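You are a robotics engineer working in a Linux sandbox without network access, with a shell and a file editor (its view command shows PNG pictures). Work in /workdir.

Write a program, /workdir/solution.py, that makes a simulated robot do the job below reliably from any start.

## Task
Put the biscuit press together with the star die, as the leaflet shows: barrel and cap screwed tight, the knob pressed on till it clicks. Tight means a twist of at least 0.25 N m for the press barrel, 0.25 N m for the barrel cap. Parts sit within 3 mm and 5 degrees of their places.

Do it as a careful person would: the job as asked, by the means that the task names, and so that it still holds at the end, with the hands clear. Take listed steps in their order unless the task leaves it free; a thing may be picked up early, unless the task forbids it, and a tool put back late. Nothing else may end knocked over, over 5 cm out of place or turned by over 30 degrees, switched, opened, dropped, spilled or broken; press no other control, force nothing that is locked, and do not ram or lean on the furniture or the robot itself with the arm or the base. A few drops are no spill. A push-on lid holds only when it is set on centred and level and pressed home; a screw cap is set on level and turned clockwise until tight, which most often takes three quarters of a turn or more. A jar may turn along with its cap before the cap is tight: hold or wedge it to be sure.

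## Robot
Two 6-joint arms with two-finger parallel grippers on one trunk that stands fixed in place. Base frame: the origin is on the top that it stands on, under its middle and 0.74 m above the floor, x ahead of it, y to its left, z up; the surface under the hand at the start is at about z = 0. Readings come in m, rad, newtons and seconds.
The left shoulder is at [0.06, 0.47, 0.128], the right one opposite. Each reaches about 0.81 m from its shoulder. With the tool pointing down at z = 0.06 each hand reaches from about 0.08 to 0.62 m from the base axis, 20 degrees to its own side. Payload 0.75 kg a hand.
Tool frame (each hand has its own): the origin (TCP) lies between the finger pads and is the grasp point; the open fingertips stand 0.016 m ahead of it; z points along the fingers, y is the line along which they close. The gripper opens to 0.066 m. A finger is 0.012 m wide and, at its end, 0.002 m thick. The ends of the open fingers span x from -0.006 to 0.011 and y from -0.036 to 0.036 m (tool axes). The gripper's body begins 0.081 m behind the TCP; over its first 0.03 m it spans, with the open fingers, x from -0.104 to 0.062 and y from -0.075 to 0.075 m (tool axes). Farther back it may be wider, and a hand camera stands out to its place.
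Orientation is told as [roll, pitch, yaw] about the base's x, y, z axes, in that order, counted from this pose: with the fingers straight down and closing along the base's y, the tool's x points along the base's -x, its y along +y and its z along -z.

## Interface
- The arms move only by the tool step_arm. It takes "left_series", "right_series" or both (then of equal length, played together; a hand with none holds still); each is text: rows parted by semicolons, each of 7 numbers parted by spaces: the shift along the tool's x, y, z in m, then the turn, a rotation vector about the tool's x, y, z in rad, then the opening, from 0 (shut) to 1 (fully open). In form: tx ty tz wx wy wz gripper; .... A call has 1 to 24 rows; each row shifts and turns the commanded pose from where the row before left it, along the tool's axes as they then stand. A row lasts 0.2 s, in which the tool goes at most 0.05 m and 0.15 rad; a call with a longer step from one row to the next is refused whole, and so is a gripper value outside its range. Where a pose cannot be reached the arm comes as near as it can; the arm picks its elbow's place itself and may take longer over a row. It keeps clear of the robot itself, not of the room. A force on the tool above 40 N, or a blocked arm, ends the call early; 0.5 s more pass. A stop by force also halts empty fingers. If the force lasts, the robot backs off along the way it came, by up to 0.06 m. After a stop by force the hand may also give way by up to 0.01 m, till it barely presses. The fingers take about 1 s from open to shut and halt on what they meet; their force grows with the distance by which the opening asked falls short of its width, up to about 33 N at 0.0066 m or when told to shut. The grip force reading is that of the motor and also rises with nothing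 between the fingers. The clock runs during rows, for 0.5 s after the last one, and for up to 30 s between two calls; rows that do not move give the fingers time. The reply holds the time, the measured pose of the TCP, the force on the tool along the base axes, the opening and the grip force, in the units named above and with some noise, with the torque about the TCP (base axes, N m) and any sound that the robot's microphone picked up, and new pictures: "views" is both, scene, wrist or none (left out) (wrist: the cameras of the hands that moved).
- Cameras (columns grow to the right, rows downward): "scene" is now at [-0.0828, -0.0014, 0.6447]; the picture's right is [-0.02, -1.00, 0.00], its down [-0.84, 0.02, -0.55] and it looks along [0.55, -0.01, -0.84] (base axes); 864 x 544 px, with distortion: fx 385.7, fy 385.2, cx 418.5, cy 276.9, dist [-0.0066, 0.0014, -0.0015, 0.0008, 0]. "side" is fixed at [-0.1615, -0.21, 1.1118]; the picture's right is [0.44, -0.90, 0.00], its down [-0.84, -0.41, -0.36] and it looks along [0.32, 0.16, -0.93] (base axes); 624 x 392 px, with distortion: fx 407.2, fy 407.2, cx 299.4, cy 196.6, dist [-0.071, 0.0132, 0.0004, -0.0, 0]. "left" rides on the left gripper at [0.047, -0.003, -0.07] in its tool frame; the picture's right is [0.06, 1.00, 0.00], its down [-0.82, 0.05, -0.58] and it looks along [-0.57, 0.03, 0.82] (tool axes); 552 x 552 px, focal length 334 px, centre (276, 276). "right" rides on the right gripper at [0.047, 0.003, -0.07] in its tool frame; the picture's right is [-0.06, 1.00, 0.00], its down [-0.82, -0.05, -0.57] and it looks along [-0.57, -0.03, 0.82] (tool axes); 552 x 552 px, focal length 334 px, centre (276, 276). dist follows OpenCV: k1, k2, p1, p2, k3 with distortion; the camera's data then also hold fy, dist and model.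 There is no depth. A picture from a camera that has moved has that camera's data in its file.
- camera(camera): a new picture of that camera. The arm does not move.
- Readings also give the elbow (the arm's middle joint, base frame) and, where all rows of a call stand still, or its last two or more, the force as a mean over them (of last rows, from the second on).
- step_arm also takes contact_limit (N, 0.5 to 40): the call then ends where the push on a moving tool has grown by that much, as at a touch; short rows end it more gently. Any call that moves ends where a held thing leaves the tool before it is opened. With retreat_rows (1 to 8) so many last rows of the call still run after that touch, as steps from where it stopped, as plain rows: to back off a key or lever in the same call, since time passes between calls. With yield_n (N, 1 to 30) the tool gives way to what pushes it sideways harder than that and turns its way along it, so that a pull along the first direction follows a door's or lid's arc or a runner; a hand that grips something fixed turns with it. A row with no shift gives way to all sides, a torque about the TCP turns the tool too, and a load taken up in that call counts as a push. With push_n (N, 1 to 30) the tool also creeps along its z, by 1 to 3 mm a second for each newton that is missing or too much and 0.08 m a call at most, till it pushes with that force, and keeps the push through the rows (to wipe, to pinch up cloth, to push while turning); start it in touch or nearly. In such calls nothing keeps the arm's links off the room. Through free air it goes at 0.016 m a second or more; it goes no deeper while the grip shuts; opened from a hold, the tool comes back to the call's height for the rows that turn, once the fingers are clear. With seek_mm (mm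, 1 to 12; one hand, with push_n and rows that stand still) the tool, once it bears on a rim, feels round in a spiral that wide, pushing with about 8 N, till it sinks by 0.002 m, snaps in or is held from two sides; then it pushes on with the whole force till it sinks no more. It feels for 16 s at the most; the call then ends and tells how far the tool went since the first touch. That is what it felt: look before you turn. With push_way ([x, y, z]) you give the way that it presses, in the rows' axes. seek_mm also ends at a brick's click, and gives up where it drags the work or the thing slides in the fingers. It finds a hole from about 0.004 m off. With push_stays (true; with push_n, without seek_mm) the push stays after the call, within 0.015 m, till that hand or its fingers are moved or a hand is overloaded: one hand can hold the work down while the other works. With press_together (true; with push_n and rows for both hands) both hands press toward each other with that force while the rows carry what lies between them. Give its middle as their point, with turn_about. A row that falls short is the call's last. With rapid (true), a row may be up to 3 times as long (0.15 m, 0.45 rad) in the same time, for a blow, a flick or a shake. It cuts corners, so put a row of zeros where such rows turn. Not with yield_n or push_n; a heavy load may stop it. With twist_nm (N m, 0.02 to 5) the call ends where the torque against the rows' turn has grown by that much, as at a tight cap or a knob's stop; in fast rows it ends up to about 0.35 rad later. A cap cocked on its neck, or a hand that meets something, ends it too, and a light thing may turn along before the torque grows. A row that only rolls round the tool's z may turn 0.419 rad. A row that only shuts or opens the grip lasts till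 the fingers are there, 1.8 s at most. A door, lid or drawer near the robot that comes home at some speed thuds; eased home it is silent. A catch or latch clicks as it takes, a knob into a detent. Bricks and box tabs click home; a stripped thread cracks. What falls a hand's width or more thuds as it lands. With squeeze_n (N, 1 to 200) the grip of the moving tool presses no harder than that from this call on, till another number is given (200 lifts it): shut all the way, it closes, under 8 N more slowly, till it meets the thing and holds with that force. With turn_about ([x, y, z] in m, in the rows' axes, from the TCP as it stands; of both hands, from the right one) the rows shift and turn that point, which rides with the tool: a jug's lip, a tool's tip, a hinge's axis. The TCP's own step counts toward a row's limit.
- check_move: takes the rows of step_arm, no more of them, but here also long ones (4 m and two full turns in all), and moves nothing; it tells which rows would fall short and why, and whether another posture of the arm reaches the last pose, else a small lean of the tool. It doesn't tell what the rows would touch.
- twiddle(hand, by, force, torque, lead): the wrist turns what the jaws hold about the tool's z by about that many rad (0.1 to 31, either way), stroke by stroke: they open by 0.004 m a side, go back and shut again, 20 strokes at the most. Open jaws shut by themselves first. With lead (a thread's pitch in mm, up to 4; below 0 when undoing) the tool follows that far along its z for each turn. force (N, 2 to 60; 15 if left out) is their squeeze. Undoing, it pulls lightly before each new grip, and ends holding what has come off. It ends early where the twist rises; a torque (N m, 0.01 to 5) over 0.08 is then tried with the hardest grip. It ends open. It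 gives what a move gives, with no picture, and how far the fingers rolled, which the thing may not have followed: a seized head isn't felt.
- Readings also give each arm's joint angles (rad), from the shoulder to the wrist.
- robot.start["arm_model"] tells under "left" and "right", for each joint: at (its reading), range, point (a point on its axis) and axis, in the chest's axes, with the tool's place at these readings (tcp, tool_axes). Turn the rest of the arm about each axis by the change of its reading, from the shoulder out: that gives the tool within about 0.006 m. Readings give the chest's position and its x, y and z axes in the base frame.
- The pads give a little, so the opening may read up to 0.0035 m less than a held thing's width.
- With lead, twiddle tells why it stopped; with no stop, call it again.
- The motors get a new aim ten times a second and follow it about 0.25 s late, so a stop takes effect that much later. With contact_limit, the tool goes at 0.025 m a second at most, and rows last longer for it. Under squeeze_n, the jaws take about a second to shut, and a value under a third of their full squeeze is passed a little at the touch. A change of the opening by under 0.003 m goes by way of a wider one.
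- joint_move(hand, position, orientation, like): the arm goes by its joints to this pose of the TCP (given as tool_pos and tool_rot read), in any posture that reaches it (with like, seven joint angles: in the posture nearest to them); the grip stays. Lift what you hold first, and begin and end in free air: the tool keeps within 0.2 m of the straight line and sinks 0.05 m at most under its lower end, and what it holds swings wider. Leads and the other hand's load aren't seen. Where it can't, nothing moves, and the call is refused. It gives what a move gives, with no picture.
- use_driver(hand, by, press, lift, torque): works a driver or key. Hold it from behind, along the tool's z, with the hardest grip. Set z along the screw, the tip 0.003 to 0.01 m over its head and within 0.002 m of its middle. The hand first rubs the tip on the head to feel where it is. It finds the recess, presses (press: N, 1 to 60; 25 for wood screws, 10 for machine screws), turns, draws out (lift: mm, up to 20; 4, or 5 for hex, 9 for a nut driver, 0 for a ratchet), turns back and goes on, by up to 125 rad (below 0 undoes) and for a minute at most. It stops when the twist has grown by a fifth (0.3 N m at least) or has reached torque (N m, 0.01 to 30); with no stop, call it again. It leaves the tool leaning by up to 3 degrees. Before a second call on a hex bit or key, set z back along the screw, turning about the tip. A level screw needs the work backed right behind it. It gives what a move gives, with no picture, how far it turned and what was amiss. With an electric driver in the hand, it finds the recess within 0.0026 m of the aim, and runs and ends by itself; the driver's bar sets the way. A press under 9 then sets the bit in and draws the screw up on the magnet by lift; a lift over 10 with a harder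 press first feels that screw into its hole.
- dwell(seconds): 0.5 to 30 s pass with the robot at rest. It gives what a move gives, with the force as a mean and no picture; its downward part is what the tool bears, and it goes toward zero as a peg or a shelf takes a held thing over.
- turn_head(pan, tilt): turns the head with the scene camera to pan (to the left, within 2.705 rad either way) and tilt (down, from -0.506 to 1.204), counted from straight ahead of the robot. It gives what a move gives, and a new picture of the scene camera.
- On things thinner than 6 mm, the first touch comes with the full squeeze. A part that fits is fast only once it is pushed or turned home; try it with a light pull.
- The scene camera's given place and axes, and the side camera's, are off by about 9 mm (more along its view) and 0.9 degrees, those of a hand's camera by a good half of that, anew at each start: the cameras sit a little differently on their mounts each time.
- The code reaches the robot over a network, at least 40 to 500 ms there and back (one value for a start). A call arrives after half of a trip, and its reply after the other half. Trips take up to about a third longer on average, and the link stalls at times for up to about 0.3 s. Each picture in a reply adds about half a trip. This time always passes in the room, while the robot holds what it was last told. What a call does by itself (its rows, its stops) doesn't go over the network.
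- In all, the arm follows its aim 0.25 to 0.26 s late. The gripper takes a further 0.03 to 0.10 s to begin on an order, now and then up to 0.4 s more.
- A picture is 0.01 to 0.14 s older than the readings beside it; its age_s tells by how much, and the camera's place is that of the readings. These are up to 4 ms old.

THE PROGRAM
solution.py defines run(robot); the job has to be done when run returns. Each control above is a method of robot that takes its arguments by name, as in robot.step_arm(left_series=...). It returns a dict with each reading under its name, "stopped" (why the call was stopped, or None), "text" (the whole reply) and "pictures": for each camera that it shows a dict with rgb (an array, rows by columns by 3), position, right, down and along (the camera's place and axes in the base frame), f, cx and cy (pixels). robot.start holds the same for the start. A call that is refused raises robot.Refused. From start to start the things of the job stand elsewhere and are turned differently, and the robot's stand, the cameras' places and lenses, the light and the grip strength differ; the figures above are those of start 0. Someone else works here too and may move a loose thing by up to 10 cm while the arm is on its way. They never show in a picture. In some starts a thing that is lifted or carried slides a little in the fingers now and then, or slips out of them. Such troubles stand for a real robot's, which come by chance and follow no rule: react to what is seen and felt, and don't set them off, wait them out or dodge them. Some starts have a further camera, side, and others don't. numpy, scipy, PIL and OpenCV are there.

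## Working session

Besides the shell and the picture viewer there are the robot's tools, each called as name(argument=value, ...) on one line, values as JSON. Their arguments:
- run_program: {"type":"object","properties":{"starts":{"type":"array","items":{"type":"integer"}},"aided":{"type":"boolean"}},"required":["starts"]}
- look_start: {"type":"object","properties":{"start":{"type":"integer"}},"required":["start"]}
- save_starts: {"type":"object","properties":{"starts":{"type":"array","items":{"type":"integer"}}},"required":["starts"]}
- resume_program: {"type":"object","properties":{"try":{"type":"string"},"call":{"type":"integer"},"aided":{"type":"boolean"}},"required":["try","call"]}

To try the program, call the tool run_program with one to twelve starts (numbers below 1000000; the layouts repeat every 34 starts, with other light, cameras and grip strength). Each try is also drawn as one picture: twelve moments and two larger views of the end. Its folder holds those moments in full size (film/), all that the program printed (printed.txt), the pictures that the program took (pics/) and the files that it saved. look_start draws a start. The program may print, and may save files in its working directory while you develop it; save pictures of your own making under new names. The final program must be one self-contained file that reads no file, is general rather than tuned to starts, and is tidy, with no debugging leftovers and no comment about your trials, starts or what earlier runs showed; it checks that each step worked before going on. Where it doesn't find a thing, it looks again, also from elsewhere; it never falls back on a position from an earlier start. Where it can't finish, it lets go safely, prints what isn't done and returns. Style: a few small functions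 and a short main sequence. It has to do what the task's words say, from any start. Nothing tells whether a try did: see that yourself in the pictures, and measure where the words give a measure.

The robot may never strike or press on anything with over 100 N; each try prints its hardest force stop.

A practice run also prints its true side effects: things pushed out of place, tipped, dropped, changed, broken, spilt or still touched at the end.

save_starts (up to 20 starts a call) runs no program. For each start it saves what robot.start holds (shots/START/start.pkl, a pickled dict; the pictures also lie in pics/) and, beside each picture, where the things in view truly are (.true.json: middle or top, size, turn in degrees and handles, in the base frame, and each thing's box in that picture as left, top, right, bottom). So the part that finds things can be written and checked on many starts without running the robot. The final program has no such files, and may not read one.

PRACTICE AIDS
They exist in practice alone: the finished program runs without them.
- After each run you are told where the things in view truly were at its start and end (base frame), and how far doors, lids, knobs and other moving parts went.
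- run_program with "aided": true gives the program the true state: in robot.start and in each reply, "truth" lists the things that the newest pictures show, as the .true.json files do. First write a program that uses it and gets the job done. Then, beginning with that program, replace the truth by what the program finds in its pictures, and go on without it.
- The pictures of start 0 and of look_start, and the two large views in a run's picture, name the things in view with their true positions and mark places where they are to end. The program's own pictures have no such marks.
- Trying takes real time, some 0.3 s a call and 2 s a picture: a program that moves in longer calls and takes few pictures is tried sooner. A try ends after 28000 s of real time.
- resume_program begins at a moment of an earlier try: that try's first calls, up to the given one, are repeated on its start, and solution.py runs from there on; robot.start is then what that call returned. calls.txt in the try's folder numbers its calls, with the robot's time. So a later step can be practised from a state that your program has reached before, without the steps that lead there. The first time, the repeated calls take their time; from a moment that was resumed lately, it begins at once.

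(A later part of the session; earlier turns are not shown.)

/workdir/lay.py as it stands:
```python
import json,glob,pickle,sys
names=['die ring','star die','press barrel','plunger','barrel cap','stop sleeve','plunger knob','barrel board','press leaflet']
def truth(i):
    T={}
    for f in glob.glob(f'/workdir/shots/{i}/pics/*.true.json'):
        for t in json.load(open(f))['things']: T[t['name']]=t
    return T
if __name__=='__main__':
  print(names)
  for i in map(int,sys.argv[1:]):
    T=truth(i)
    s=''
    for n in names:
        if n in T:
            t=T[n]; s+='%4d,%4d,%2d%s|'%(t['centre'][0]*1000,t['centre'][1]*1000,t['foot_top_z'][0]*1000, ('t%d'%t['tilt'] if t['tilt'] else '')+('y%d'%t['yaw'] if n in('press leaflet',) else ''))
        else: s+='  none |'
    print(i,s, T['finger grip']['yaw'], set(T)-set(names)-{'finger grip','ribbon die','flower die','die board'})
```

View /workdir/v/m20.png

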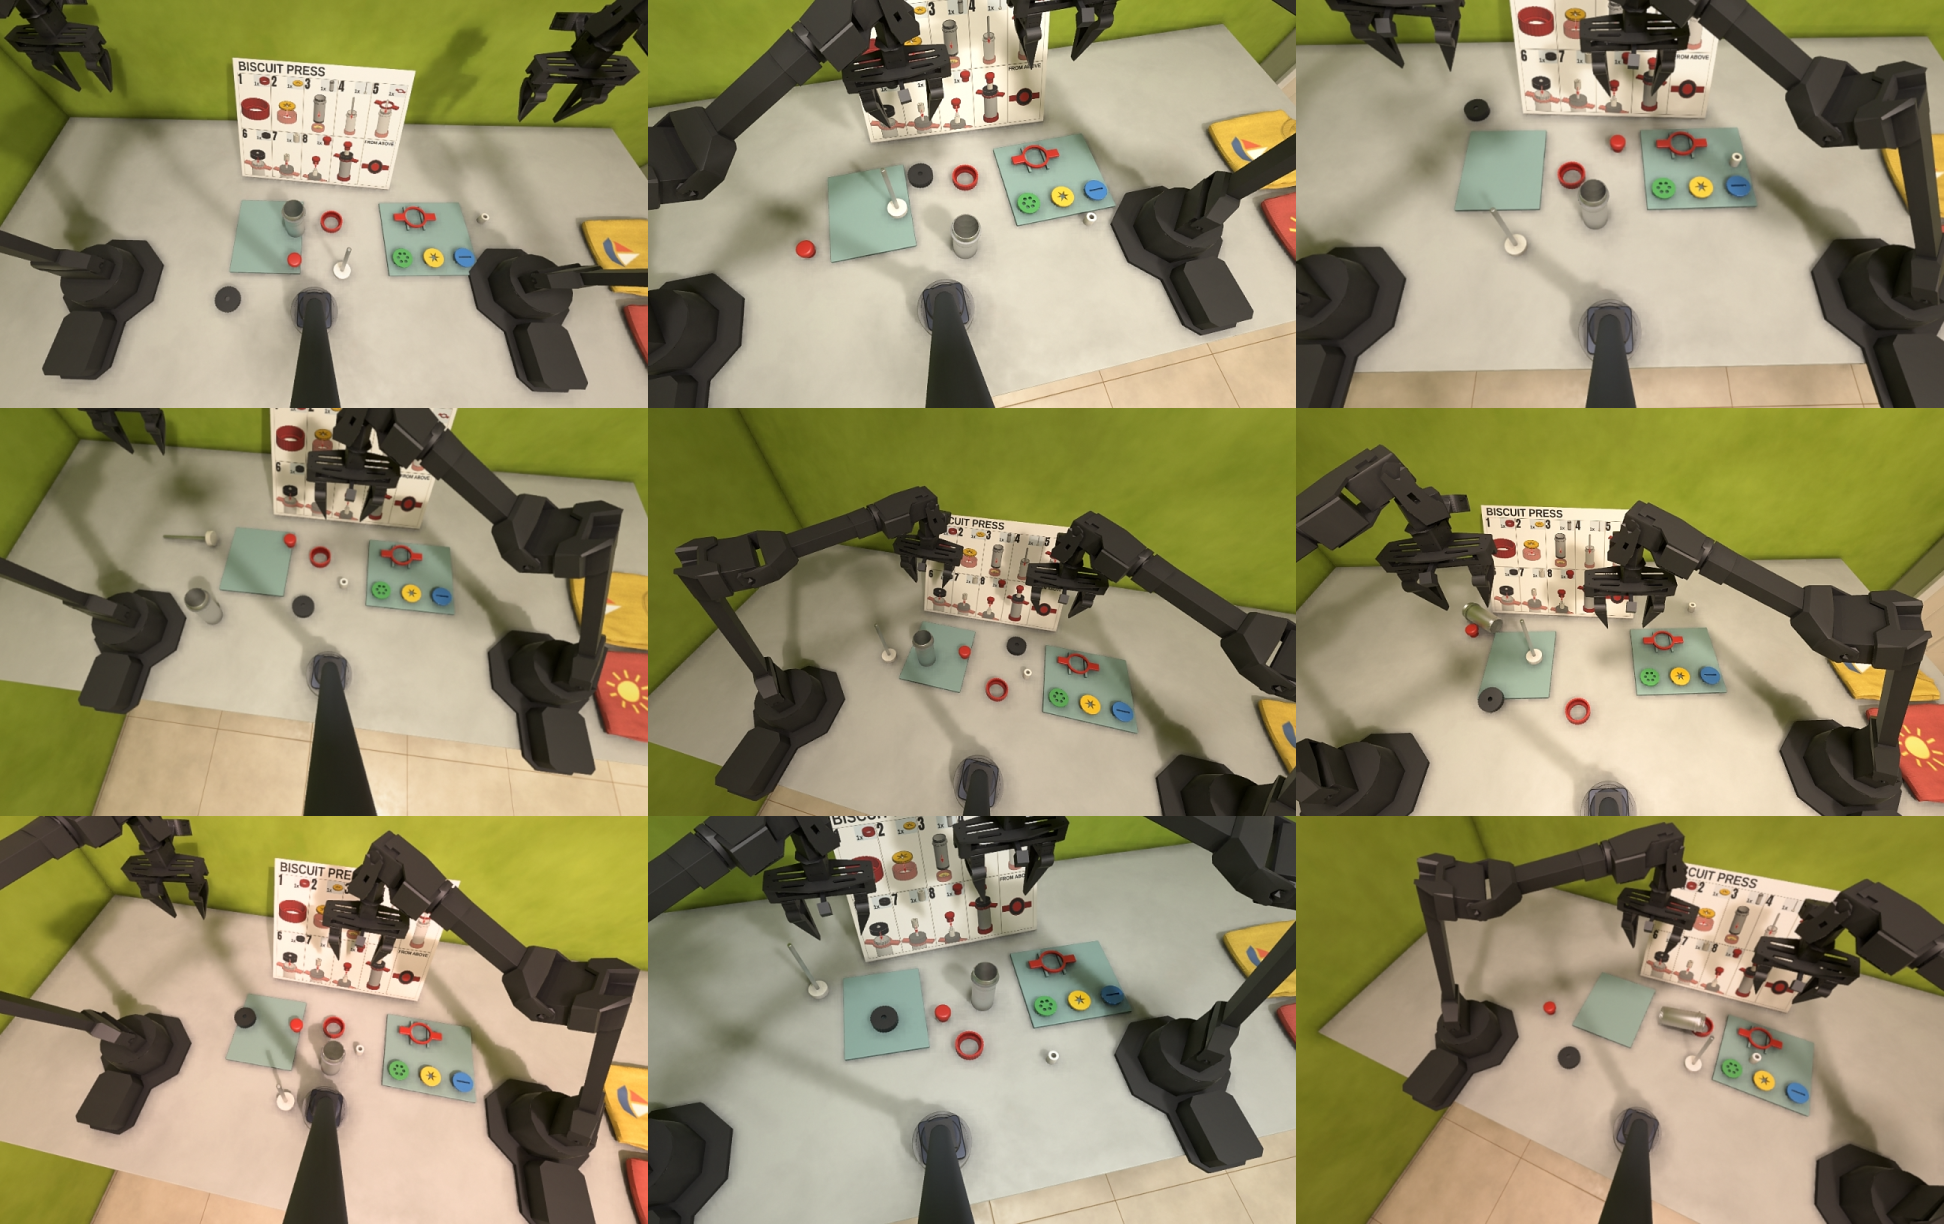

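```bash
cd /workdir
cat > solution.py <<'E'
import numpy as np, os, pickle, time
from scipy.spatial.transform import Rotation as Rot
R0=np.diag([-1.,1,-1])
def rot(rpy): return Rot.from_euler('xyz',rpy).as_matrix()@R0
def rpy(R): return Rot.from_matrix(R@R0).as_euler('xyz')
def run(robot):
    print(os.getcwd(), [a for a in dir(robot) if not a.startswith('_')])
    s=robot.start
    print(s.keys()); print(s.get('truth'))
    def show(tag,r,h='right'):
        print(tag,'t',r['t'],r[h+'_tool_pos'],r[h+'_tool_rot'],'F',r[h+'_wrist_force'],r[h+'_wrist_torque'],r['stopped'])
    show('start',s)
    for k in range(3):
        show('zero',robot.step_arm(right_series='0 0 0 0 0 0 1'))
    for k in range(8):
        show('y+1mm',robot.step_arm(right_series='0 0.001 0 0 0 0 1'))
    for k in range(8):
        show('z-1mm',robot.step_arm(right_series='0 0 -0.001 0 0 0 1'))
    for k in range(8):
        show('z+1mm',robot.step_arm(right_series='0 0 0.001 0 0 0 1'))
    for k in range(8):
        show('x+1mm',robot.step_arm(right_series='0.001 0 0 0 0 0 1'))
    show('dwell',robot.dwell(seconds=2))
    r=robot.joint_move(hand='right',position=[0.17,-0.185,0.10],orientation=[0,0,0]); print(r['text'])
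    show('zero',robot.step_arm(right_series='0 0 0 0 0 0 1'))
    r=robot.camera(camera='right'); print(r['text'], r.keys(), r.get('truth'))
    r=robot.check_move(right_series='0 0 -0.5 0 0 0 1'); print(r)
    r=robot.joint_move(hand='right',position=[0.28,-0.16,0.08],orientation=[0,0,0]); r=robot.camera(camera='right')
    r=robot.joint_move(hand='right',position=[0.174,-0.003,0.07],orientation=[0,0,1.57]); r=robot.camera(camera='right')
    r=robot.joint_move(hand='right',position=[0.06,-0.088,0.06],orientation=[0,0,1.57]); r=robot.camera(camera='right')
    r=robot.joint_move(hand='right',position=[0.11,0.03,0.07],orientation=[0,0,1.57]); r=robot.camera(camera='right')
    r=robot.joint_move(hand='left',position=[0.408,0.281,0.17],orientation=[0,0,0]); r=robot.camera(camera='left')
    r=robot.joint_move(hand='left',position=[0.25,0.281,0.27],orientation=[0,0,0]);
    r=robot.joint_move(hand='left',position=[0.22,0.296,0.08],orientation=[0,0,-1.57]); r=robot.camera(camera='left')
    r=robot.joint_move(hand='left',position=[0.20,0.296,0.24],orientation=[0,0,-1.57]);
    r=robot.joint_move(hand='left',position=[0.084,0.276,0.21],orientation=[0,0,-1.57]); r=robot.camera(camera='left')
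    r=robot.camera(camera='scene')
    pickle.dump(1,open('test.pkl','wb'))
E
```

```text
(no output)
```

run_program(starts=[0], aided=true)

```text
start 0: the program ran to its end; ended at 56 s after 57 calls; force stops 0; side effects: none; picture: runs/003_start0/film.png
truly, at the start (base frame, m): die ring middle [0.174, -0.003, 0.009], turned 113.0 degrees; star die middle [0.178, -0.185, 0.019], turned 90.0 degrees; plunger middle [0.084, 0.276, 0.078], turned -90.0 degrees; finger grip middle [0.288, -0.16, 0.019], turned -90.0 degrees; stop sleeve middle [0.048, -0.088, 0.012], turned -167.0 degrees; press barrel middle [0.408, 0.281, 0.055], turned 87.0 degrees; barrel cap middle [0.189, 0.296, 0.016], turned -111.0 degrees; plunger knob middle [0.096, 0.035, 0.015], turned 46.0 degrees; ribbon die middle [0.178, -0.26, 0.019], turned 90.0 degrees; yellow t-shirt middle [0.2, -0.693, 0.011]; barrel board middle [0.238, 0.22, 0.004], turned -90.0 degrees; die board middle [0.238, -0.185, 0.008], turned -90.0 degrees
truly, at the end (base frame, m): die ring middle [0.174, -0.003, 0.009], turned 113.0 degrees; star die middle [0.178, -0.185, 0.019], turned 90.0 degrees; plunger middle [0.084, 0.276, 0.078], turned -90.0 degrees; finger grip middle [0.288, -0.16, 0.019], turned -90.0 degrees; stop sleeve middle [0.048, -0.088, 0.012], turned -167.0 degrees; press barrel middle [0.408, 0.281, 0.055], turned 87.0 degrees; barrel cap middle [0.189, 0.296, 0.016], turned -111.0 degrees; plunger knob middle [0.096, 0.035, 0.015], turned 46.0 degrees; flower die middle [0.178, -0.11, 0.019], turned 90.0 degrees; barrel board middle [0.238, 0.22, 0.004], turned -90.0 degrees; die board middle [0.238, -0.185, 0.008], turned -90.0 degrees; ribbon die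 middle [0.178, -0.26, 0.019], turned 90.0 degrees; press leaflet middle [0.494, 0.018, 0.133], turned -85.0 degrees
'barrel board', 'centre': [0.238, 0.22, 0.004], 'size': [0.17, 0.2, 0.008], 'yaw': -90.0, 'tilt': 0, 'foot_top_z': [0.0, 0.008]}, {'name': 'press leaflet', 'centre': [0.494, 0.018, 0.133], 'size': [0.42, 0.193, 0.265], 'yaw': -85.0, 'tilt': 0, 'foot_top_z': [0.0, 0.265]}]
{'stopped': None, 'text': 'right hand would fall short: row 1 (row 1: joint 5 at its end (1 is at the shoulder); short by 0.195 m and 0.0 rad; no clear posture reaches the last pose from here)', 'right hand would fall short': 'row 1 (row 1: joint 5 at its end (1 is at the shoulder); short by 0.195 m and 0.0 rad; no clear posture reaches the last pose from here)', 'truth': [{'name': 'die ring', 'centre': [0.174, -0.003, 0.009], 'size': [0.057, 0.057, 0.018], 'yaw': 113.0, 'tilt': 0, 'foot_top_z': [0.0, 0.018]}, {'name': 'star die', 'centre': [0.178, -0.185, 0.019], 'size': [0.048, 0.048, 0.005], 'yaw': 90.0, 'tilt': 0, 'foot_top_z': [0.016, 0.021]}, {'name': 'plunger', 'centre': [0.084, 0.276, 0.078], 'size': [0.041, 0.041, 0.155], 'yaw': -90.0, 'tilt': 0, 'foot_top_z': [0.0, 0.155]}, {'name': 'finger grip', 'centre': [0.288, -0.16, 0.019], 'size': [0.108, 0.06, 0.006], 'yaw': -90.0, 'tilt': 0, 'foot_top_z': [0.016, 0.022]}, {'name': 'stop sleeve', 'centre': [0.048, -0.088, 0.012], 'size': [0.02, 0.02, 0.024], 'yaw': -167.0, 'tilt': 0, 'foot_top_z': [0.0, 0.024]}, {'name': 'press barrel', 'centre': [0.408, 0.281, 0.055], 'size': [0.055, 0.055, 0.11], 'yaw': 87.0, 'tilt': 0, 'foot_top_z': [0.0, 0.11]}, {'name': 'barrel cap', 'centre': [0.189, 0.296, 0.016], 'size': [0.056, 0.056, 0.016], 'yaw': -111.0, 'tilt': 0, 'foot_top_z': [0.008, 0.024]}, {'name': 'plunger knob', 'centre': [0.096, 0.035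, 0.015], 'size': [0.034, 0.034, 0.029], 'yaw': 46.0, 'tilt': 0, 'foot_top_z': [0.0, 0.029]}, {'name': 'ribbon die', 'centre': [0.178, -0.26, 0.019], 'size': [0.048, 0.048, 0.005], 'yaw': 90.0, 'tilt': 0, 'foot_top_z': [0.016, 0.021]}, {'name': 'flower die', 'centre': [0.178, -0.11, 0.019], 'size': [0.048, 0.048, 0.005], 'yaw': 90.0, 'tilt': 0, 'foot_top_z': [0.016, 0.021]}, {'name': 'die board', 'centre': [0.238, -0.185, 0.008], 'size': [0.22, 0.2, 0.016], 'yaw': -90.0, 'tilt': 0, 'foot_top_z': [0.0, 0.016]}, {'name': 'barrel board', 'centre': [0.238, 0.22, 0.004], 'size': [0.17, 0.2, 0.008], 'yaw': -90.0, 'tilt': 0, 'foot_top_z': [0.0, 0.008]}, {'name': 'press leaflet', 'centre': [0.494, 0.018, 0.133], 'size': [0.42, 0.193, 0.265], 'yaw': -85.0, 'tilt': 0, 'foot_top_z': [0.0, 0.265]}], 'pictures': {}}
```

```bash
cd /workdir; ls runs/003_start0 runs/003_start0/pics; cut -c1-260 runs/003_start0/printed.txt | head -80
```

```text
runs/003_start0:
calls.txt
film
film.png
pics
printed.txt
solution.py
test.pkl

runs/003_start0/pics:
000_left.json
000_left.png
000_right.json
000_right.png
000_scene.json
000_scene.png
000_side.json
000_side.png
045_right.json
045_right.png
048_right.json
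048_right.png
051_right.json
051_right.png
053_right.json
053_right.png
056_right.json
056_right.png
058_left.json
058_left.png
062_left.json
062_left.png
065_left.json
065_left.png
066_scene.json
066_scene.png
/workdir/runs/003_start0 ['Refused', 'start']
dict_keys(['stopped', 'text', 't', 'left_tool_pos', 'left_tool_rot', 'left_wrist_force', 'left_wrist_torque', 'left_width', 'left_gripper_force', 'left_joint angles', 'left_elbow', 'right_tool_pos', 'right_tool_rot', 'right_wrist_force', 'right_wrist_torque', 
[{'name': 'die ring', 'centre': [0.174, -0.003, 0.009], 'size': [0.057, 0.057, 0.018], 'yaw': 113.0, 'tilt': 0, 'foot_top_z': [0.0, 0.018]}, {'name': 'star die', 'centre': [0.178, -0.185, 0.019], 'size': [0.048, 0.048, 0.005], 'yaw': 90.0, 'tilt': 0, 'foot_top
start t 0.0 [0.3959, -0.4696, 0.2046] [-0.002, 0.009, 0.005] F [-0.9, 0.3, 0.4] [0.0, 0.03, 0.01] None
zero t 0.9 [0.3959, -0.4696, 0.2046] [-0.002, 0.009, 0.005] F [0.4, 0.3, 0.6] [0.01, 0.14, -0.01] None
zero t 1.8 [0.3959, -0.4696, 0.2046] [-0.002, 0.009, 0.005] F [-0.6, -0.6, 0.1] [-0.06, 0.13, 0.0] None
zero t 2.7 [0.3959, -0.4696, 0.2046] [-0.002, 0.009, 0.005] F [-0.9, -0.6, 0.6] [0.03, 0.12, -0.02] None
y+1mm t 3.6 [0.396, -0.4696, 0.2046] [-0.002, 0.009, 0.005] F [-1.8, -0.6, -2.0] [0.03, -0.09, 0.04] None
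y+1mm t 4.6 [0.396, -0.4686, 0.2047] [-0.002, 0.009, 0.005] F [0.8, -0.5, -0.4] [0.02, -0.04, 0.02] None
y+1mm t 5.5 [0.396, -0.4678, 0.2046] [-0.002, 0.009, 0.005] F [0.0, -0.5, 0.6] [0.0, 0.15, 0.03] None
y+1mm t 6.4 [0.3961, -0.4665, 0.2047] [-0.002, 0.009, 0.005] F [0.4, -0.3, 0.2] [0.0, 0.1, 0.06] None
y+1mm t 7.4 [0.396, -0.4658, 0.2047] [-0.002, 0.009, 0.005] F [-2.9, -0.6, -1.7] [0.01, -0.09, 0.03] None
y+1mm t 8.3 [0.3959, -0.4644, 0.2049] [-0.002, 0.009, 0.003] F [3.2, -1.1, 2.2] [0.0, 0.08, -0.02] None
y+1mm t 9.2 [0.396, -0.4634, 0.2048] [-0.002, 0.009, 0.003] F [2.3, -0.2, 2.3] [-0.01, 0.11, 0.06] None
y+1mm t 10.1 [0.396, -0.4623, 0.2045] [-0.002, 0.009, 0.003] F [2.0, -0.5, 1.5] [0.03, 0.12, 0.02] None
z-1mm t 11.1 [0.3959, -0.4623, 0.2045] [-0.002, 0.009, 0.005] F [1.2, -0.2, -0.1] [-0.03, -0.07, 0.02] None
z-1mm t 12.0 [0.3959, -0.4622, 0.2046] [-0.002, 0.009, 0.005] F [-3.1, -1.2, -3.6] [0.02, -0.24, 0.04] None
z-1mm t 12.9 [0.3953, -0.4621, 0.2047] [-0.002, 0.012, 0.005] F [-1.8, -0.6, -4.1] [0.01, -0.25, -0.01] None
z-1mm t 13.9 [0.3946, -0.4623, 0.2053] [-0.002, 0.014, 0.005] F [-3.6, 0.0, -4.5] [0.01, -0.27, -0.01] None
z-1mm t 14.8 [0.3946, -0.4623, 0.2056] [-0.002, 0.016, 0.005] F [-2.9, -0.4, -4.1] [0.04, -0.25, 0.0] None
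z-1mm t 15.7 [0.3947, -0.462, 0.2076] [-0.002, 0.016, 0.005] F [-3.9, -0.5, -4.9] [0.02, -0.23, 0.02] None
z-1mm t 16.7 [0.3949, -0.4622, 0.2086] [-0.002, 0.014, 0.005] F [-5.0, 0.0, -4.3] [0.01, -0.28, 0.03] None
z-1mm t 17.6 [0.3954, -0.4622, 0.2107] [-0.002, 0.014, 0.005] F [-4.7, -0.4, -4.7] [0.01, -0.24, 0.01] None
z+1mm t 18.5 [0.3955, -0.4622, 0.2109] [-0.002, 0.012, 0.005] F [-0.7, 0.3, -1.6] [-0.02, -0.04, 0.0] None
z+1mm t 19.5 [0.3958, -0.4622, 0.2109] [-0.002, 0.01, 0.005] F [1.8, 0.5, 3.0] [-0.01, 0.26, -0.02] None
z+1mm t 20.4 [0.3962, -0.4622, 0.2108] [-0.002, 0.009, 0.005] F [1.8, 0.2, 2.1] [0.03, 0.25, -0.05] None
z+1mm t 21.3 [0.3967, -0.462, 0.21] [-0.002, 0.007, 0.005] F [3.8, 0.1, 3.8] [0.02, 0.24, 0.02] None
z+1mm t 22.2 [0.3968, -0.462, 0.2095] [-0.002, 0.005, 0.005] F [3.8, 0.5, 4.7] [-0.03, 0.25, -0.03] None
z+1mm t 23.2 [0.3969, -0.462, 0.2093] [-0.002, 0.005, 0.005] F [3.7, -0.7, 3.7] [0.02, 0.22, 0.03] None
z+1mm t 24.1 [0.3961, -0.4621, 0.2071] [-0.002, 0.007, 0.005] F [3.3, -0.2, 3.5] [0.0, 0.24, 0.0] None
z+1mm t 25.1 [0.396, -0.4621, 0.2069] [-0.002, 0.007, 0.005] F [3.6, 0.9, 3.1] [-0.02, 0.23, 0.01] None
x+1mm t 26.0 [0.3958, -0.462, 0.2053] [-0.002, 0.009, 0.005] F [6.1, 0.2, 3.7] [0.0, 0.23, 0.0] None
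x+1mm t 26.9 [0.3955, -0.462, 0.2049] [-0.002, 0.01, 0.005] F [5.5, 0.6, 3.4] [-0.01, 0.19, -0.01] None
x+1mm t 27.9 [0.395, -0.4621, 0.204] [-0.002, 0.012, 0.005] F [7.6, 0.3, 4.0] [-0.04, 0.08, 0.01] None
x+1mm t 28.8 [0.3947, -0.4621, 0.2038] [-0.002, 0.014, 0.005] F [6.7, -0.4, 4.0] [-0.02, 0.0, -0.02] None
x+1mm t 29.7 [0.3934, -0.462, 0.2025] [-0.002, 0.018, 0.005] F [8.0, -0.1, 3.1] [-0.03, 0.14, -0.02] None
x+1mm t 30.6 [0.3927, -0.4621, 0.2015] [-0.001, 0.021, 0.006] F [8.6, 0.3, 3.9] [0.01, 0.24, -0.03] None
x+1mm t 31.6 [0.3922, -0.4623, 0.2009] [-0.002, 0.022, 0.006] F [9.4, -0.1, 3.1] [0.03, 0.24, 0.0] None
x+1mm t 32.5 [0.3908, -0.4621, 0.1993] [-0.002, 0.026, 0.006] F [9.3, 0.4, 3.7] [-0.02, 0.25, -0.01] None
dwell t 35.3 [0.3904, -0.4621, 0.1993] [-0.002, 0.026, 0.006] F [7.6, -0.1, 0.9] [-0.01, 0.14, 0.0] None
t: 37.5
left_tool_pos: [0.3423, 0.4928, 0.2374]
left_tool_rot: [0.0, 0.005, 0.0]
left_wrist_force: [0.7, 0.3, 0.1]
left_wrist_torque: [0.05, 0.04, 0.01]
left_width: 0.066
left_gripper_force: 0.1
left_joint angles: [-0.08, -0.248, 0.0, 1.806, -0.002, 1.59, -0.08]
left_elbow: [0.0427, 0.4666, 0.4321]
right_tool_pos: [0.1711, -0.1862, 0.0959]
right_tool_rot: [-0.014, 0.005, -0.002]
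right_wrist_force: [2.9, 4.9, 2.0]
right_wrist_torque: [-0.22, 0.07, 0.04]
right_width: 0.0664
right_gripper_force: 0.1
right_joint angles: [1.197, -0.065, 0.0, 2.105, 0.002, 1.117, 1.197]
right_elbow: [0.0746, -0.4295, 0.433]
chest position: [0.0, -0.0, 0.1281]
chest axes: [[1.0, 0.0, 0.0], [0.0, 1.0, 0.0], [0.0, 0.0, 1.0]]
head pan, tilt: [-0.019, 0.991]
zero t 38.4 [0.1707, -0.1862, 0.0957] [-0.014, 0.005, 0.0] F [2.8, 5.2, 0.6] [-0.21, 0.07, 0.03] None
taken dict_keys(['stopped', 'text', 'taken', 'truth', 'pictures']) [{'name': 'die ring', 'centre': [0.174, -0.003, 0.009], 'size': [0.057, 0.057, 0.018], 'yaw': 113.0, 'tilt': 0, 'foot_top_z': [0.0, 0.018]}, {'name': 'star die', 'centre': [0.178, -0.185, 0.019
{'stopped': None, 'text': 'right hand would fall short: row 1 (row 1: joint 5 at its end (1 is at the shoulder); short by 0.195 m and 0.0 rad; no clear posture reaches the last pose from here)', 'right hand would fall short': 'row 1 (row 1: joint 5 at its end 
```

```bash
cd /workdir; cat > mont.py <<'E'
import sys,cv2,numpy as np
# mont.py out cols scale files...
out,cols,sc=sys.argv[1],int(sys.argv[2]),float(sys.argv[3])
ims=[]
for f in sys.argv[4:]:
    im=cv2.imread(f); im=cv2.resize(im,None,fx=sc,fy=sc,interpolation=cv2.INTER_AREA if sc<1 else cv2.INTER_CUBIC)
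    cv2.putText(im,f.split('/')[-1][:-4],(4,14),0,0.45,(255,0,255),1); ims.append(im)
H=max(i.shape[0] for i in ims);W=max(i.shape[1] for i in ims)
rows=(len(ims)+cols-1)//cols
M=np.zeros((rows*H,cols*W,3),np.uint8)
for k,i in enumerate(ims): M[k//cols*H:k//cols*H+i.shape[0],k%cols*W:k%cols*W+i.shape[1]]=i
cv2.imwrite(out,M)
E
P=runs/003_start0/pics; python3 mont.py v/a.png 3 1 $P/045* $P/048*png $P/051*png $P/053*png $P/056*png $P/058*png $P/062*png $P/065*png 2>/dev/null || python3 mont.py v/a.png 3 1 $P/045*png $P/048*png $P/051*png $P/053*png $P/056*png $P/058*png $P/062*png $P/065*png; cat $P/045*json
```

```text
{"position": [0.1235, -0.1817, 0.165], "right": [0.0592, 0.9982, -0.0142], "down": [0.8199, -0.0405, 0.5711], "along": [0.5695, -0.0455, -0.8208], "f": 333.5, "cx": 276.0, "cy": 276.0, "age_s": 0.049}
```

View /workdir/v/a.png

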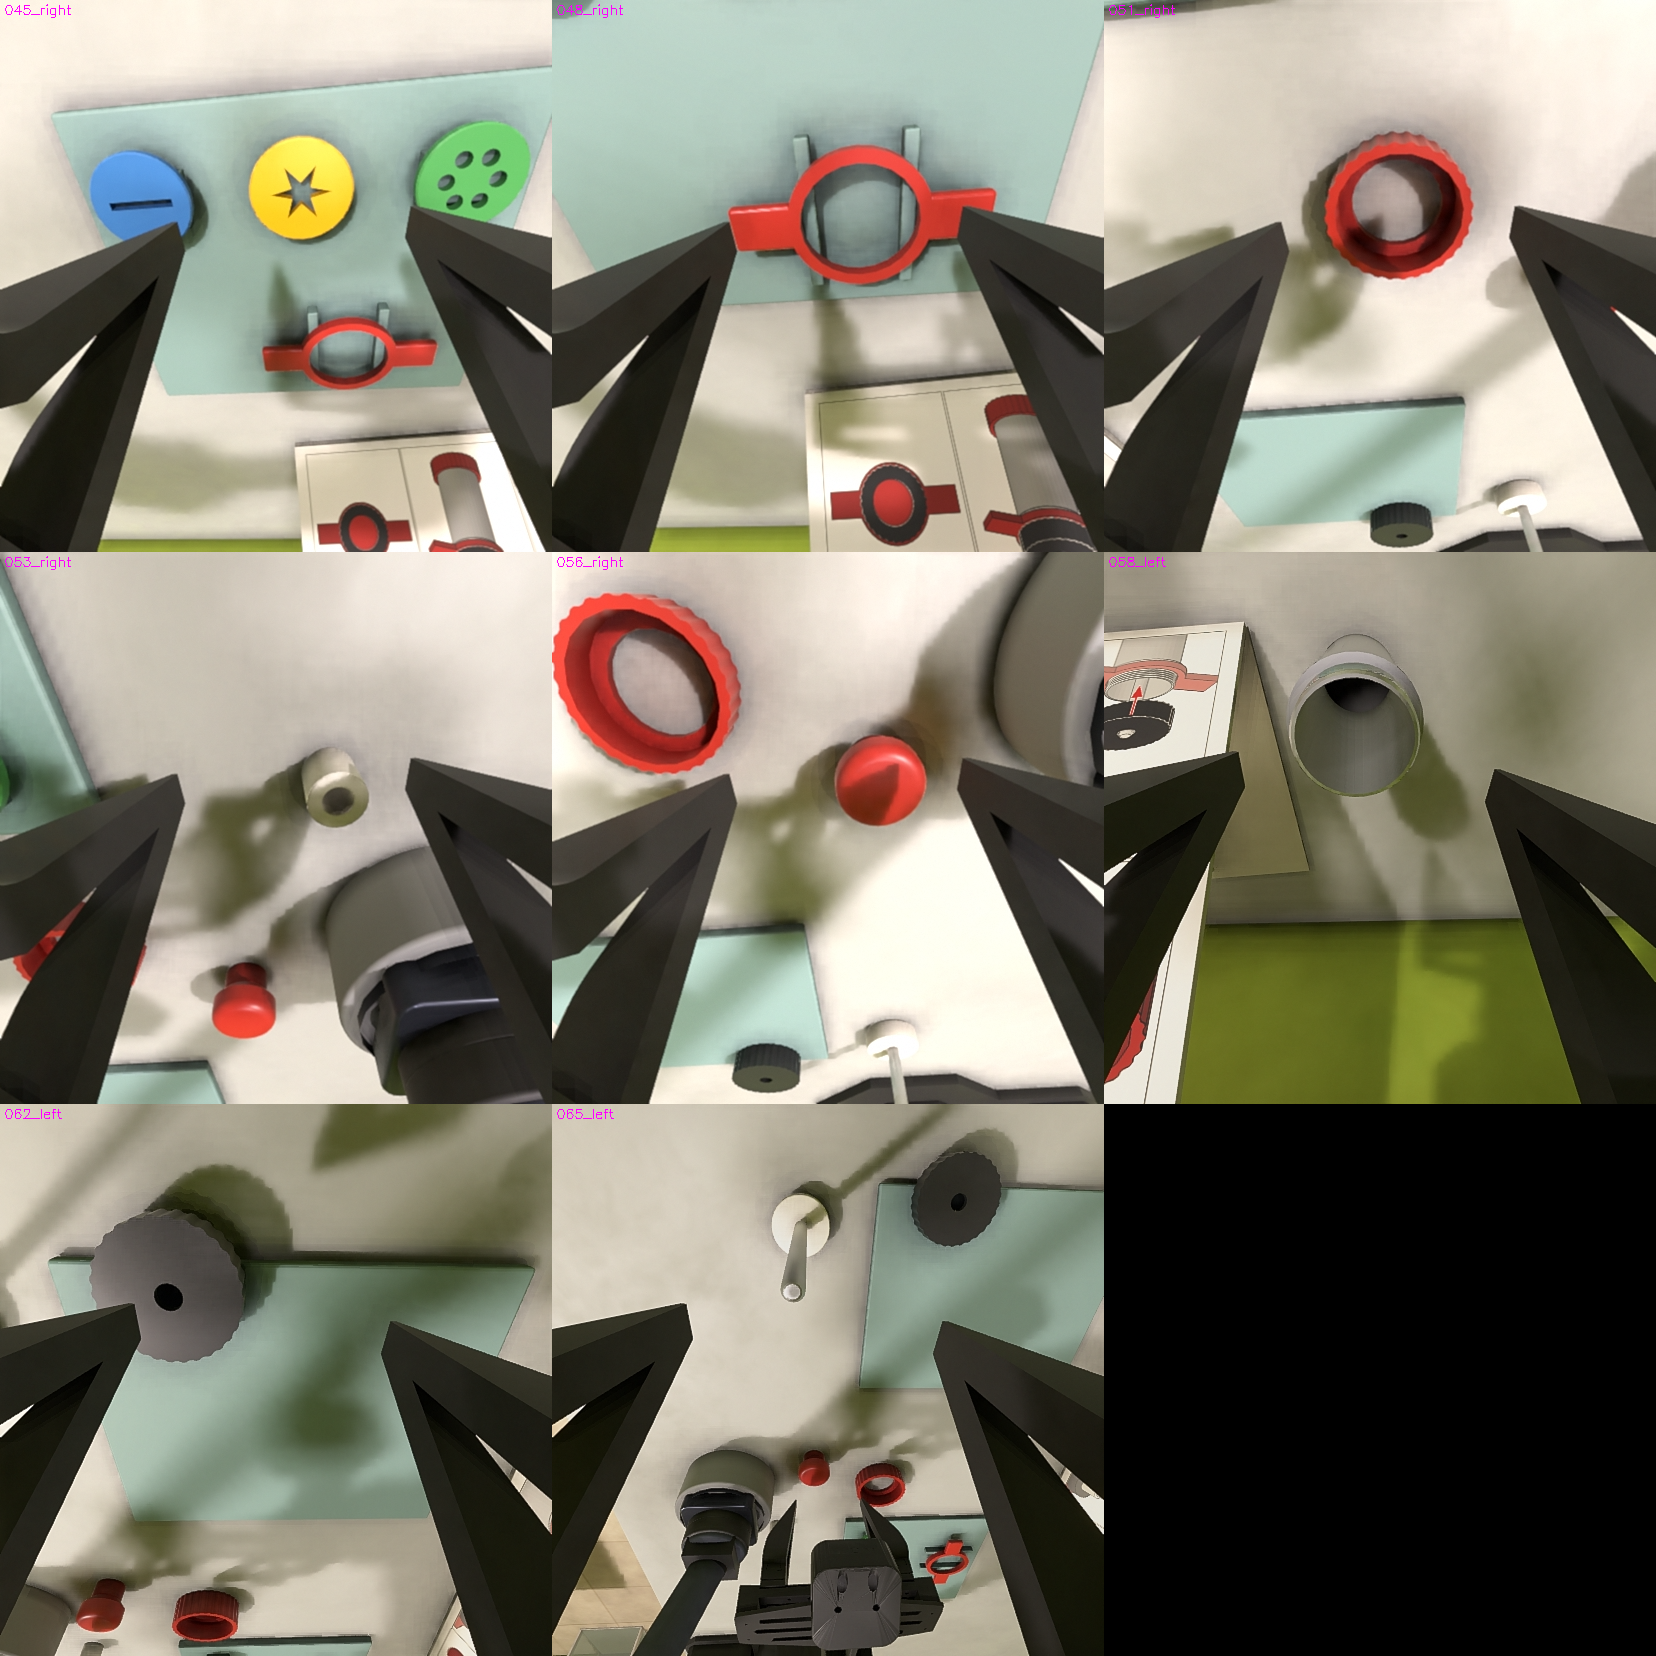

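```bash
cd /workdir; mkdir -p dev; cat > dev/kin.py <<'E'
import numpy as np
from scipy.spatial.transform import Rotation as Rot
R0=np.diag([-1.,1,-1])
def rv(v): return Rot.from_rotvec(v).as_matrix()
def pose(R=np.eye(3),p=(0,0,0)):
    T=np.eye(4);T[:3,:3]=R;T[:3,3]=p;return T
def rot(rpy): return Rot.from_euler('xyz',rpy).as_matrix()@R0
def rpy(R): return Rot.from_matrix(R@R0).as_euler('xyz')
def inv(T): return pose(T[:3,:3].T,-T[:3,:3].T@T[:3,3])
def rvec(R): return Rot.from_matrix(R).as_rotvec()
SH={'left':np.array([0.06,0.47,0.128]),'right':np.array([0.06,-0.47,0.128])}
SG={'left':np.array([-1,1,1,-1,1,-1.]),'right':np.ones(6)}
def joints(r,h): return np.delete(np.array(r[h+'_joint angles']),2)*SG[h]
def tool(r,h): return pose(rot(r[h+'_tool_rot']),r[h+'_tool_pos'])
AX=np.array([[0,0,1],[0,1,0],[0,1,0],[0,0,1],[0,1,0],[0,0,1.]])
OF=np.array([[0,0,0],[0,0,0],[0.06,0,0.3],[0,0,0.2],[0,0,0.1],[0,0,0.1]])
L=0.1
def frames(q,h):
    T=pose(p=SH[h]);F=[]
    for a,o,x in zip(AX,OF,q):
        T=T@pose(rv(a*x),o);F.append(T)
    F.append(T@pose(p=[0,0,L]))
    return F
def fk(q,h): return frames(q,h)[-1]
def jac(q,h):
    F=frames(q,h);p=F[-1][:3,3]
    J=np.zeros((6,6))
    for i in range(6):
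        a=F[i][:3,:3]@AX[i];J[:3,i]=np.cross(a,p-F[i][:3,3]);J[3:,i]=a
    return J
def ik(T,h,q):
    q=np.array(q,float)
    for _ in range(20):
        A=fk(q,h);e=np.r_[T[:3,3]-A[:3,3],rvec(T[:3,:3]@A[:3,:3].T)]
        if np.abs(e).max()<1e-7:break
        J=jac(q,h);d=np.linalg.solve(J.T@J+1e-6*np.eye(6),J.T@e);q+=d/max(1,np.abs(d).max()/0.5)
    return q
def rows(A,B,g,step=0.03,turn=0.12,n=1):
    w=rvec(A[:3,:3].T@B[:3,:3]);d=B[:3,3]-A[:3,3]
    n=max(n,int(np.ceil(max(np.linalg.norm(d)/step,np.linalg.norm(w)/turn))))
    out=[]
    for k in range(n):
        R=A[:3,:3]@rv(w*k/n)
        out.append(list(R.T@d/n)+list(w/n)+[g])
    return out
def text(rs): return '; '.join(' '.join('%.6f'%x for x in r) for r in rs)
def aim(h,p,yaw=0,tilt=0,side=0):
    """tool at p, leaning outward by tilt, rolled by yaw from the arm's plane"""
    az=np.arctan2(p[1]-SH[h][1],p[0]-SH[h][0])
    return pose(rv([0,0,az])@rv([side,0,0])@rv([0,-tilt,0])@rv([0,0,yaw])@R0,p)
E
python3 - <<'E'
import sys,pickle;sys.path.insert(0,'/workdir/dev')
from kin import *
np.set_printoptions(precision=4,suppress=True)
for i in [0,1,2,3,4,5]:
    d=pickle.load(open(f'/workdir/shots/{i}/start.pkl','rb'))
    for h in('left','right'):
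        E=inv(fk(joints(d,h),h))@tool(d,h); print(i,h,E[:3,3],rvec(E[:3,:3]))
        p=d['pictures'][h];C=inv(tool(d,h))@pose(np.c_[p['right'],p['down'],p['along']],p['position'])
        if i<2: print(C)
E
cat > solution.py <<'E'
import sys,pickle;sys.path.insert(0,'/workdir/dev')
from kin import *
def run(robot):
    rng=np.random.default_rng(1)
    T={t['name']:t for t in robot.start['truth']}
    log=[]
    tall=[np.array(T[n]['centre'][:2]) for n in('plunger','press barrel')]
    for h,b in(('right','die board'),('left','barrel board')):
        c=np.array(T[b]['centre'])
        home=aim(h,SH[h]*[1,1,0]+[0.24,0,0.25])
        r=robot.joint_move(hand=h,position=list(home[:3,3]),orientation=list(rpy(home[:3,:3])))
    for h,b in(('right','die board'),('left','barrel board')):
        c=np.array(T[b]['centre'])
        home=aim(h,SH[h]*[1,1,0]+[0.24,0,0.25]);cmd=home
        def go(B,g=1,views=None):
            nonlocal cmd
            rs=rows(cmd,B,g)+[[0,0,0,0,0,0,g]]*2
            while rs:
                kw={'views':views} if views and len(rs)<=24 else {}
                r=robot.step_arm(**{h+'_series':text(rs[:24])},**kw);rs=rs[24:]
                if r['stopped']:print(r['stopped'])
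            cmd=B;return r
        n=0
        while n<45:
            z=rng.uniform(0.2,0.27) if h=='left' else rng.uniform(0.12,0.26)
            p=c+[rng.uniform(-.14,.06),rng.uniform(-.2,.2),0];p[2]=z
            if z<0.2 and min(np.linalg.norm(p[:2]-t) for t in tall)<0.2: continue
            B=aim(h,p,rng.uniform(-2.2,2.2),rng.uniform(-0.35,0.7),rng.normal()*0.2)
            C=B@pose(rv([0,-0.61,0]),[0.047,0,-0.07]);v=inv(C)@np.r_[c,1]
            if np.hypot(v[0],v[1]+0.25*v[2])/v[2]>0.35 or v[2]<0: continue
            q=ik(B,h,[np.arctan2(*(p-SH[h])[1::-1]),0,1.6,0,1.5,0])
            if np.linalg.norm(fk(q,h)-B)>1e-4 or q[2]<0.7 or q[2]>2.6 or not 0.4<q[4]<2.1 or abs(q[5])>2.4 or abs(q[3])>1: continue
            qc=ik(cmd,h,[np.arctan2(*(cmd[:3,3]-SH[h])[1::-1]),0,1.6,0,1.5,0])
            if abs(qc[5]-q[5])>2.5: continue
            n+=1
            r=go(B)
            pic=robot.camera(camera=h)['pictures'][h]
            log.append(dict(h=h,cmd=cmd,r={k:v for k,v in r.items() if k not in('truth','pictures')},pic=pic))
            if n%3==0:
                B=B.copy();B[:3,3]+=rng.normal(size=3)*0.006;B[:3,:3]=rv(rng.normal(size=3)*0.06)@B[:3,:3]
                r=go(B)
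                pic=robot.camera(camera=h)['pictures'][h]
                log.append(dict(h=h,cmd=cmd,r={k:v for k,v in r.items() if k not in('truth','pictures')},pic=pic))
        go(home)
        for g in(0.75,0.5,0.25,0,1):
            r=go(home,g);r=go(home,g)
            pic=robot.camera(camera=h)['pictures'][h]
            log.append(dict(h=h,g=g,cmd=cmd,r={k:v for k,v in r.items() if k not in('truth','pictures')},pic=pic))
    pickle.dump((T,log),open('log.pkl','wb'))
E
```

```text
0 left [ 0.0001  0.0001 -0.0001] [-0.0006 -0.0005 -0.001 ]
[[ 0.0605 -0.8165 -0.5741  0.0475]
 [ 0.9981  0.0497  0.0346 -0.0029]
 [ 0.0002 -0.5753  0.818  -0.0703]
 [ 0.      0.      0.      1.    ]]
0 right [ 0.0001  0.0001 -0.0005] [ 0.     -0.0024  0.0002]
[[-0.0589 -0.8164 -0.5744  0.0476]
 [ 0.9983 -0.0484 -0.0336  0.0035]
 [-0.0004 -0.5754  0.8179 -0.0692]
 [ 0.      0.      0.      1.    ]]
1 left [ 0.      0.0005 -0.0007] [ 0.0008 -0.0009 -0.003 ]
[[ 0.0574 -0.8174 -0.5732  0.0472]
 [ 0.9984  0.0468  0.0332 -0.0028]
 [-0.0003 -0.5742  0.8188 -0.07  ]
 [ 0.      0.      0.      1.    ]]
1 right [-0.0003 -0.0006 -0.0003] [-0.001  -0.0017  0.003 ]
[[-0.0597 -0.8173 -0.5732  0.0463]
 [ 0.9982 -0.0481 -0.0355  0.003 ]
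 [ 0.0014 -0.5743  0.8186 -0.0689]
 [ 0.      0.      0.      1.    ]]
2 left [-0.0001  0.0009 -0.0007] [ 0.0009 -0.0018 -0.002 ]
2 right [ 0.0001  0.0001 -0.0004] [ 0.0005 -0.0005  0.0004]
3 left [ 0.0002  0.0006 -0.0006] [ 0.001  -0.0011 -0.0019]
3 right [ 0.0005  0.0002 -0.0006] [-0.0001  0.0001 -0.001 ]
4 left [-0.0001  0.0008  0.0002] [-0.0025 -0.0003 -0.002 ]
4 right [ 0.     -0.0001  0.0001] [-0.0001  0.      0.002 ]
5 left [ 0.0004  0.     -0.    ] [-0.0014 -0.0009 -0.0006]
5 right [-0.     -0.0005 -0.0001] [ 0.001  -0.0007 -0.    ]
```

run_program(starts=[0,9,12], aided=true)

```text
start 0: the program ran to its end; ended at 398 s after 274 calls; force stops 0; side effects: none; picture: runs/004_start0/film.png
truly, at the start (base frame, m): die ring middle [0.174, -0.003, 0.009], turned 113.0 degrees; star die middle [0.178, -0.185, 0.019], turned 90.0 degrees; plunger middle [0.084, 0.276, 0.078], turned -90.0 degrees; finger grip middle [0.288, -0.16, 0.019], turned -90.0 degrees; stop sleeve middle [0.048, -0.088, 0.012], turned -167.0 degrees; press barrel middle [0.408, 0.281, 0.055], turned 87.0 degrees; barrel cap middle [0.189, 0.296, 0.016], turned -111.0 degrees; plunger knob middle [0.096, 0.035, 0.015], turned 46.0 degrees; ribbon die middle [0.178, -0.26, 0.019], turned 90.0 degrees; yellow t-shirt middle [0.2, -0.693, 0.011]; barrel board middle [0.238, 0.22, 0.004], turned -90.0 degrees; die board middle [0.238, -0.185, 0.008], turned -90.0 degrees
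truly, at the end (base frame, m): die ring middle [0.174, -0.003, 0.009], turned 113.0 degrees; star die middle [0.178, -0.185, 0.019], turned 90.0 degrees; plunger middle [0.084, 0.276, 0.078], turned -90.0 degrees; finger grip middle [0.288, -0.16, 0.019], turned -90.0 degrees; stop sleeve middle [0.048, -0.088, 0.012], turned -167.0 degrees; press barrel middle [0.408, 0.281, 0.055], turned 87.0 degrees; barrel cap middle [0.189, 0.296, 0.016], turned -111.0 degrees; plunger knob middle [0.096, 0.035, 0.015], turned 46.0 degrees; ribbon die middle [0.178, -0.26, 0.019], turned 90.0 degrees; yellow t-shirt middle [0.2, -0.693, 0.011]; barrel board middle [0.238, 0.22, 0.004], turned -90.0 degrees; die board middle [0.238, -0.185, 0.008], turned -90.0 degrees; flower die middle [0.178, -0.11, 0.019], turned 90.0 degrees

start 9: the program ran to its end; ended at 390 s after 275 calls; force stops 0; side effects: none; picture: runs/004_start9/film.png
truly, at the start (base frame, m): die ring middle [0.354, -0.02, 0.009], turned 74.0 degrees; star die middle [0.278, -0.185, 0.019], turned 90.0 degrees; plunger middle [0.094, 0.251, 0.078], turned 42.0 degrees; finger grip middle [0.388, -0.16, 0.019], turned -90.0 degrees; stop sleeve middle [0.486, -0.348, 0.012], turned 165.0 degrees; press barrel middle [0.385, 0.081, 0.055], turned -171.0 degrees; barrel cap middle [0.335, 0.191, 0.016], turned -16.0 degrees; plunger knob middle [0.231, 0.364, 0.015], turned -154.0 degrees; flower die middle [0.278, -0.11, 0.019], turned 90.0 degrees; die board middle [0.338, -0.185, 0.008], turned -90.0 degrees; barrel board middle [0.338, 0.22, 0.004], turned -90.0 degrees; ribbon die middle [0.278, -0.26, 0.019], turned 90.0 degrees; press leaflet middle [0.567, 0.073,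 0.133], turned -88.0 degrees
truly, at the end (base frame, m): die ring middle [0.354, -0.02, 0.009], turned 74.0 degrees; star die middle [0.278, -0.185, 0.019], turned 90.0 degrees; plunger middle [0.094, 0.251, 0.078], turned 42.0 degrees; finger grip middle [0.388, -0.16, 0.019], turned -90.0 degrees; stop sleeve middle [0.486, -0.348, 0.012], turned 165.0 degrees; press barrel middle [0.385, 0.081, 0.055], turned -171.0 degrees; barrel cap middle [0.335, 0.191, 0.016], turned -16.0 degrees; plunger knob middle [0.231, 0.364, 0.015], turned -154.0 degrees; ribbon die middle [0.278, -0.26, 0.019], turned 90.0 degrees; yellow t-shirt middle [0.3, -0.693, 0.011]; barrel board middle [0.338, 0.22, 0.004], turned -90.0 degrees; die board middle [0.338, -0.185, 0.008], turned -90.0 degrees; red t-shirt middle [0.09, -0.693, 0.011]; flower die middle [0.278, -0.11, 0.019], turned 90.0 degrees

start 12: the program ran to its end; ended at 365 s after 274 calls; force stops 0; side effects: none; picture: runs/004_start12/film.png
truly, at the start (base frame, m): die ring middle [0.373, -0.101, 0.009], turned 160.0 degrees; star die middle [0.278, -0.285, 0.019], turned 90.0 degrees; plunger middle [0.194, 0.021, 0.078], turned 92.0 degrees; finger grip middle [0.388, -0.26, 0.019], turned -90.0 degrees; stop sleeve middle [0.467, -0.392, 0.012], turned 93.0 degrees; press barrel middle [0.278, 0.124, 0.063], turned 9.0 degrees; barrel cap middle [0.227, 0.261, 0.008], turned 36.0 degrees; plunger knob middle [0.171, -0.181, 0.015], turned -70.0 degrees; barrel board middle [0.338, 0.12, 0.004], turned -90.0 degrees; flower die middle [0.278, -0.21, 0.019], turned 90.0 degrees; press leaflet middle [0.575, -0.048, 0.133], turned -84.0 degrees; die board middle [0.338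, -0.285, 0.008], turned -90.0 degrees; ribbon die middle [0.278, -0.36, 0.019], turned 90.0 degrees
truly, at the end (base frame, m): die ring middle [0.373, -0.101, 0.009], turned 160.0 degrees; star die middle [0.278, -0.285, 0.019], turned 90.0 degrees; plunger middle [0.194, 0.021, 0.078], turned 92.0 degrees; finger grip middle [0.388, -0.26, 0.019], turned -90.0 degrees; stop sleeve middle [0.467, -0.392, 0.012], turned 93.0 degrees; press barrel middle [0.278, 0.124, 0.063], turned 9.0 degrees; barrel cap middle [0.227, 0.261, 0.008], turned 36.0 degrees; plunger knob middle [0.171, -0.181, 0.015], turned -70.0 degrees; ribbon die middle [0.278, -0.36, 0.019], turned 90.0 degrees; die board middle [0.338, -0.285, 0.008], turned -90.0 degrees; flower die middle [0.278, -0.21, 0.019], turned 90.0 degrees; yellow t-shirt middle [0.3, -0.793, 0.011]; barrel board middle [0.338, 0.12, 0.004], turned -90.0 degrees
```

```bash
cd /workdir; python3 - <<'E'
import pickle,cv2,numpy as np
ims=[]
for s in (0,9,12):
    T,log=pickle.load(open(f'runs/004_start{s}/log.pkl','rb'))
    for k in (3,20,70,100): ims.append(cv2.resize(log[k]['pic']['rgb'][...,::-1],(400,400),interpolation=cv2.INTER_AREA))
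cv2.imwrite('v/a.png',np.vstack([np.hstack(ims[i:i+4]) for i in (0,4,8)]))
im=cv2.imread('runs/003_start0/pics/045_right.png');im2=cv2.imread('runs/003_start0/pics/062_left.png')
c=[im[85:185,30:130],im[330:430,130:230],im2[125:225,450:550],im[125:245,240:360]]
cv2.imwrite('v/b.png',np.hstack([cv2.resize(x,(400,400),interpolation=cv2.INTER_CUBIC) for x in c]))
E
```

```text
(no output)
```

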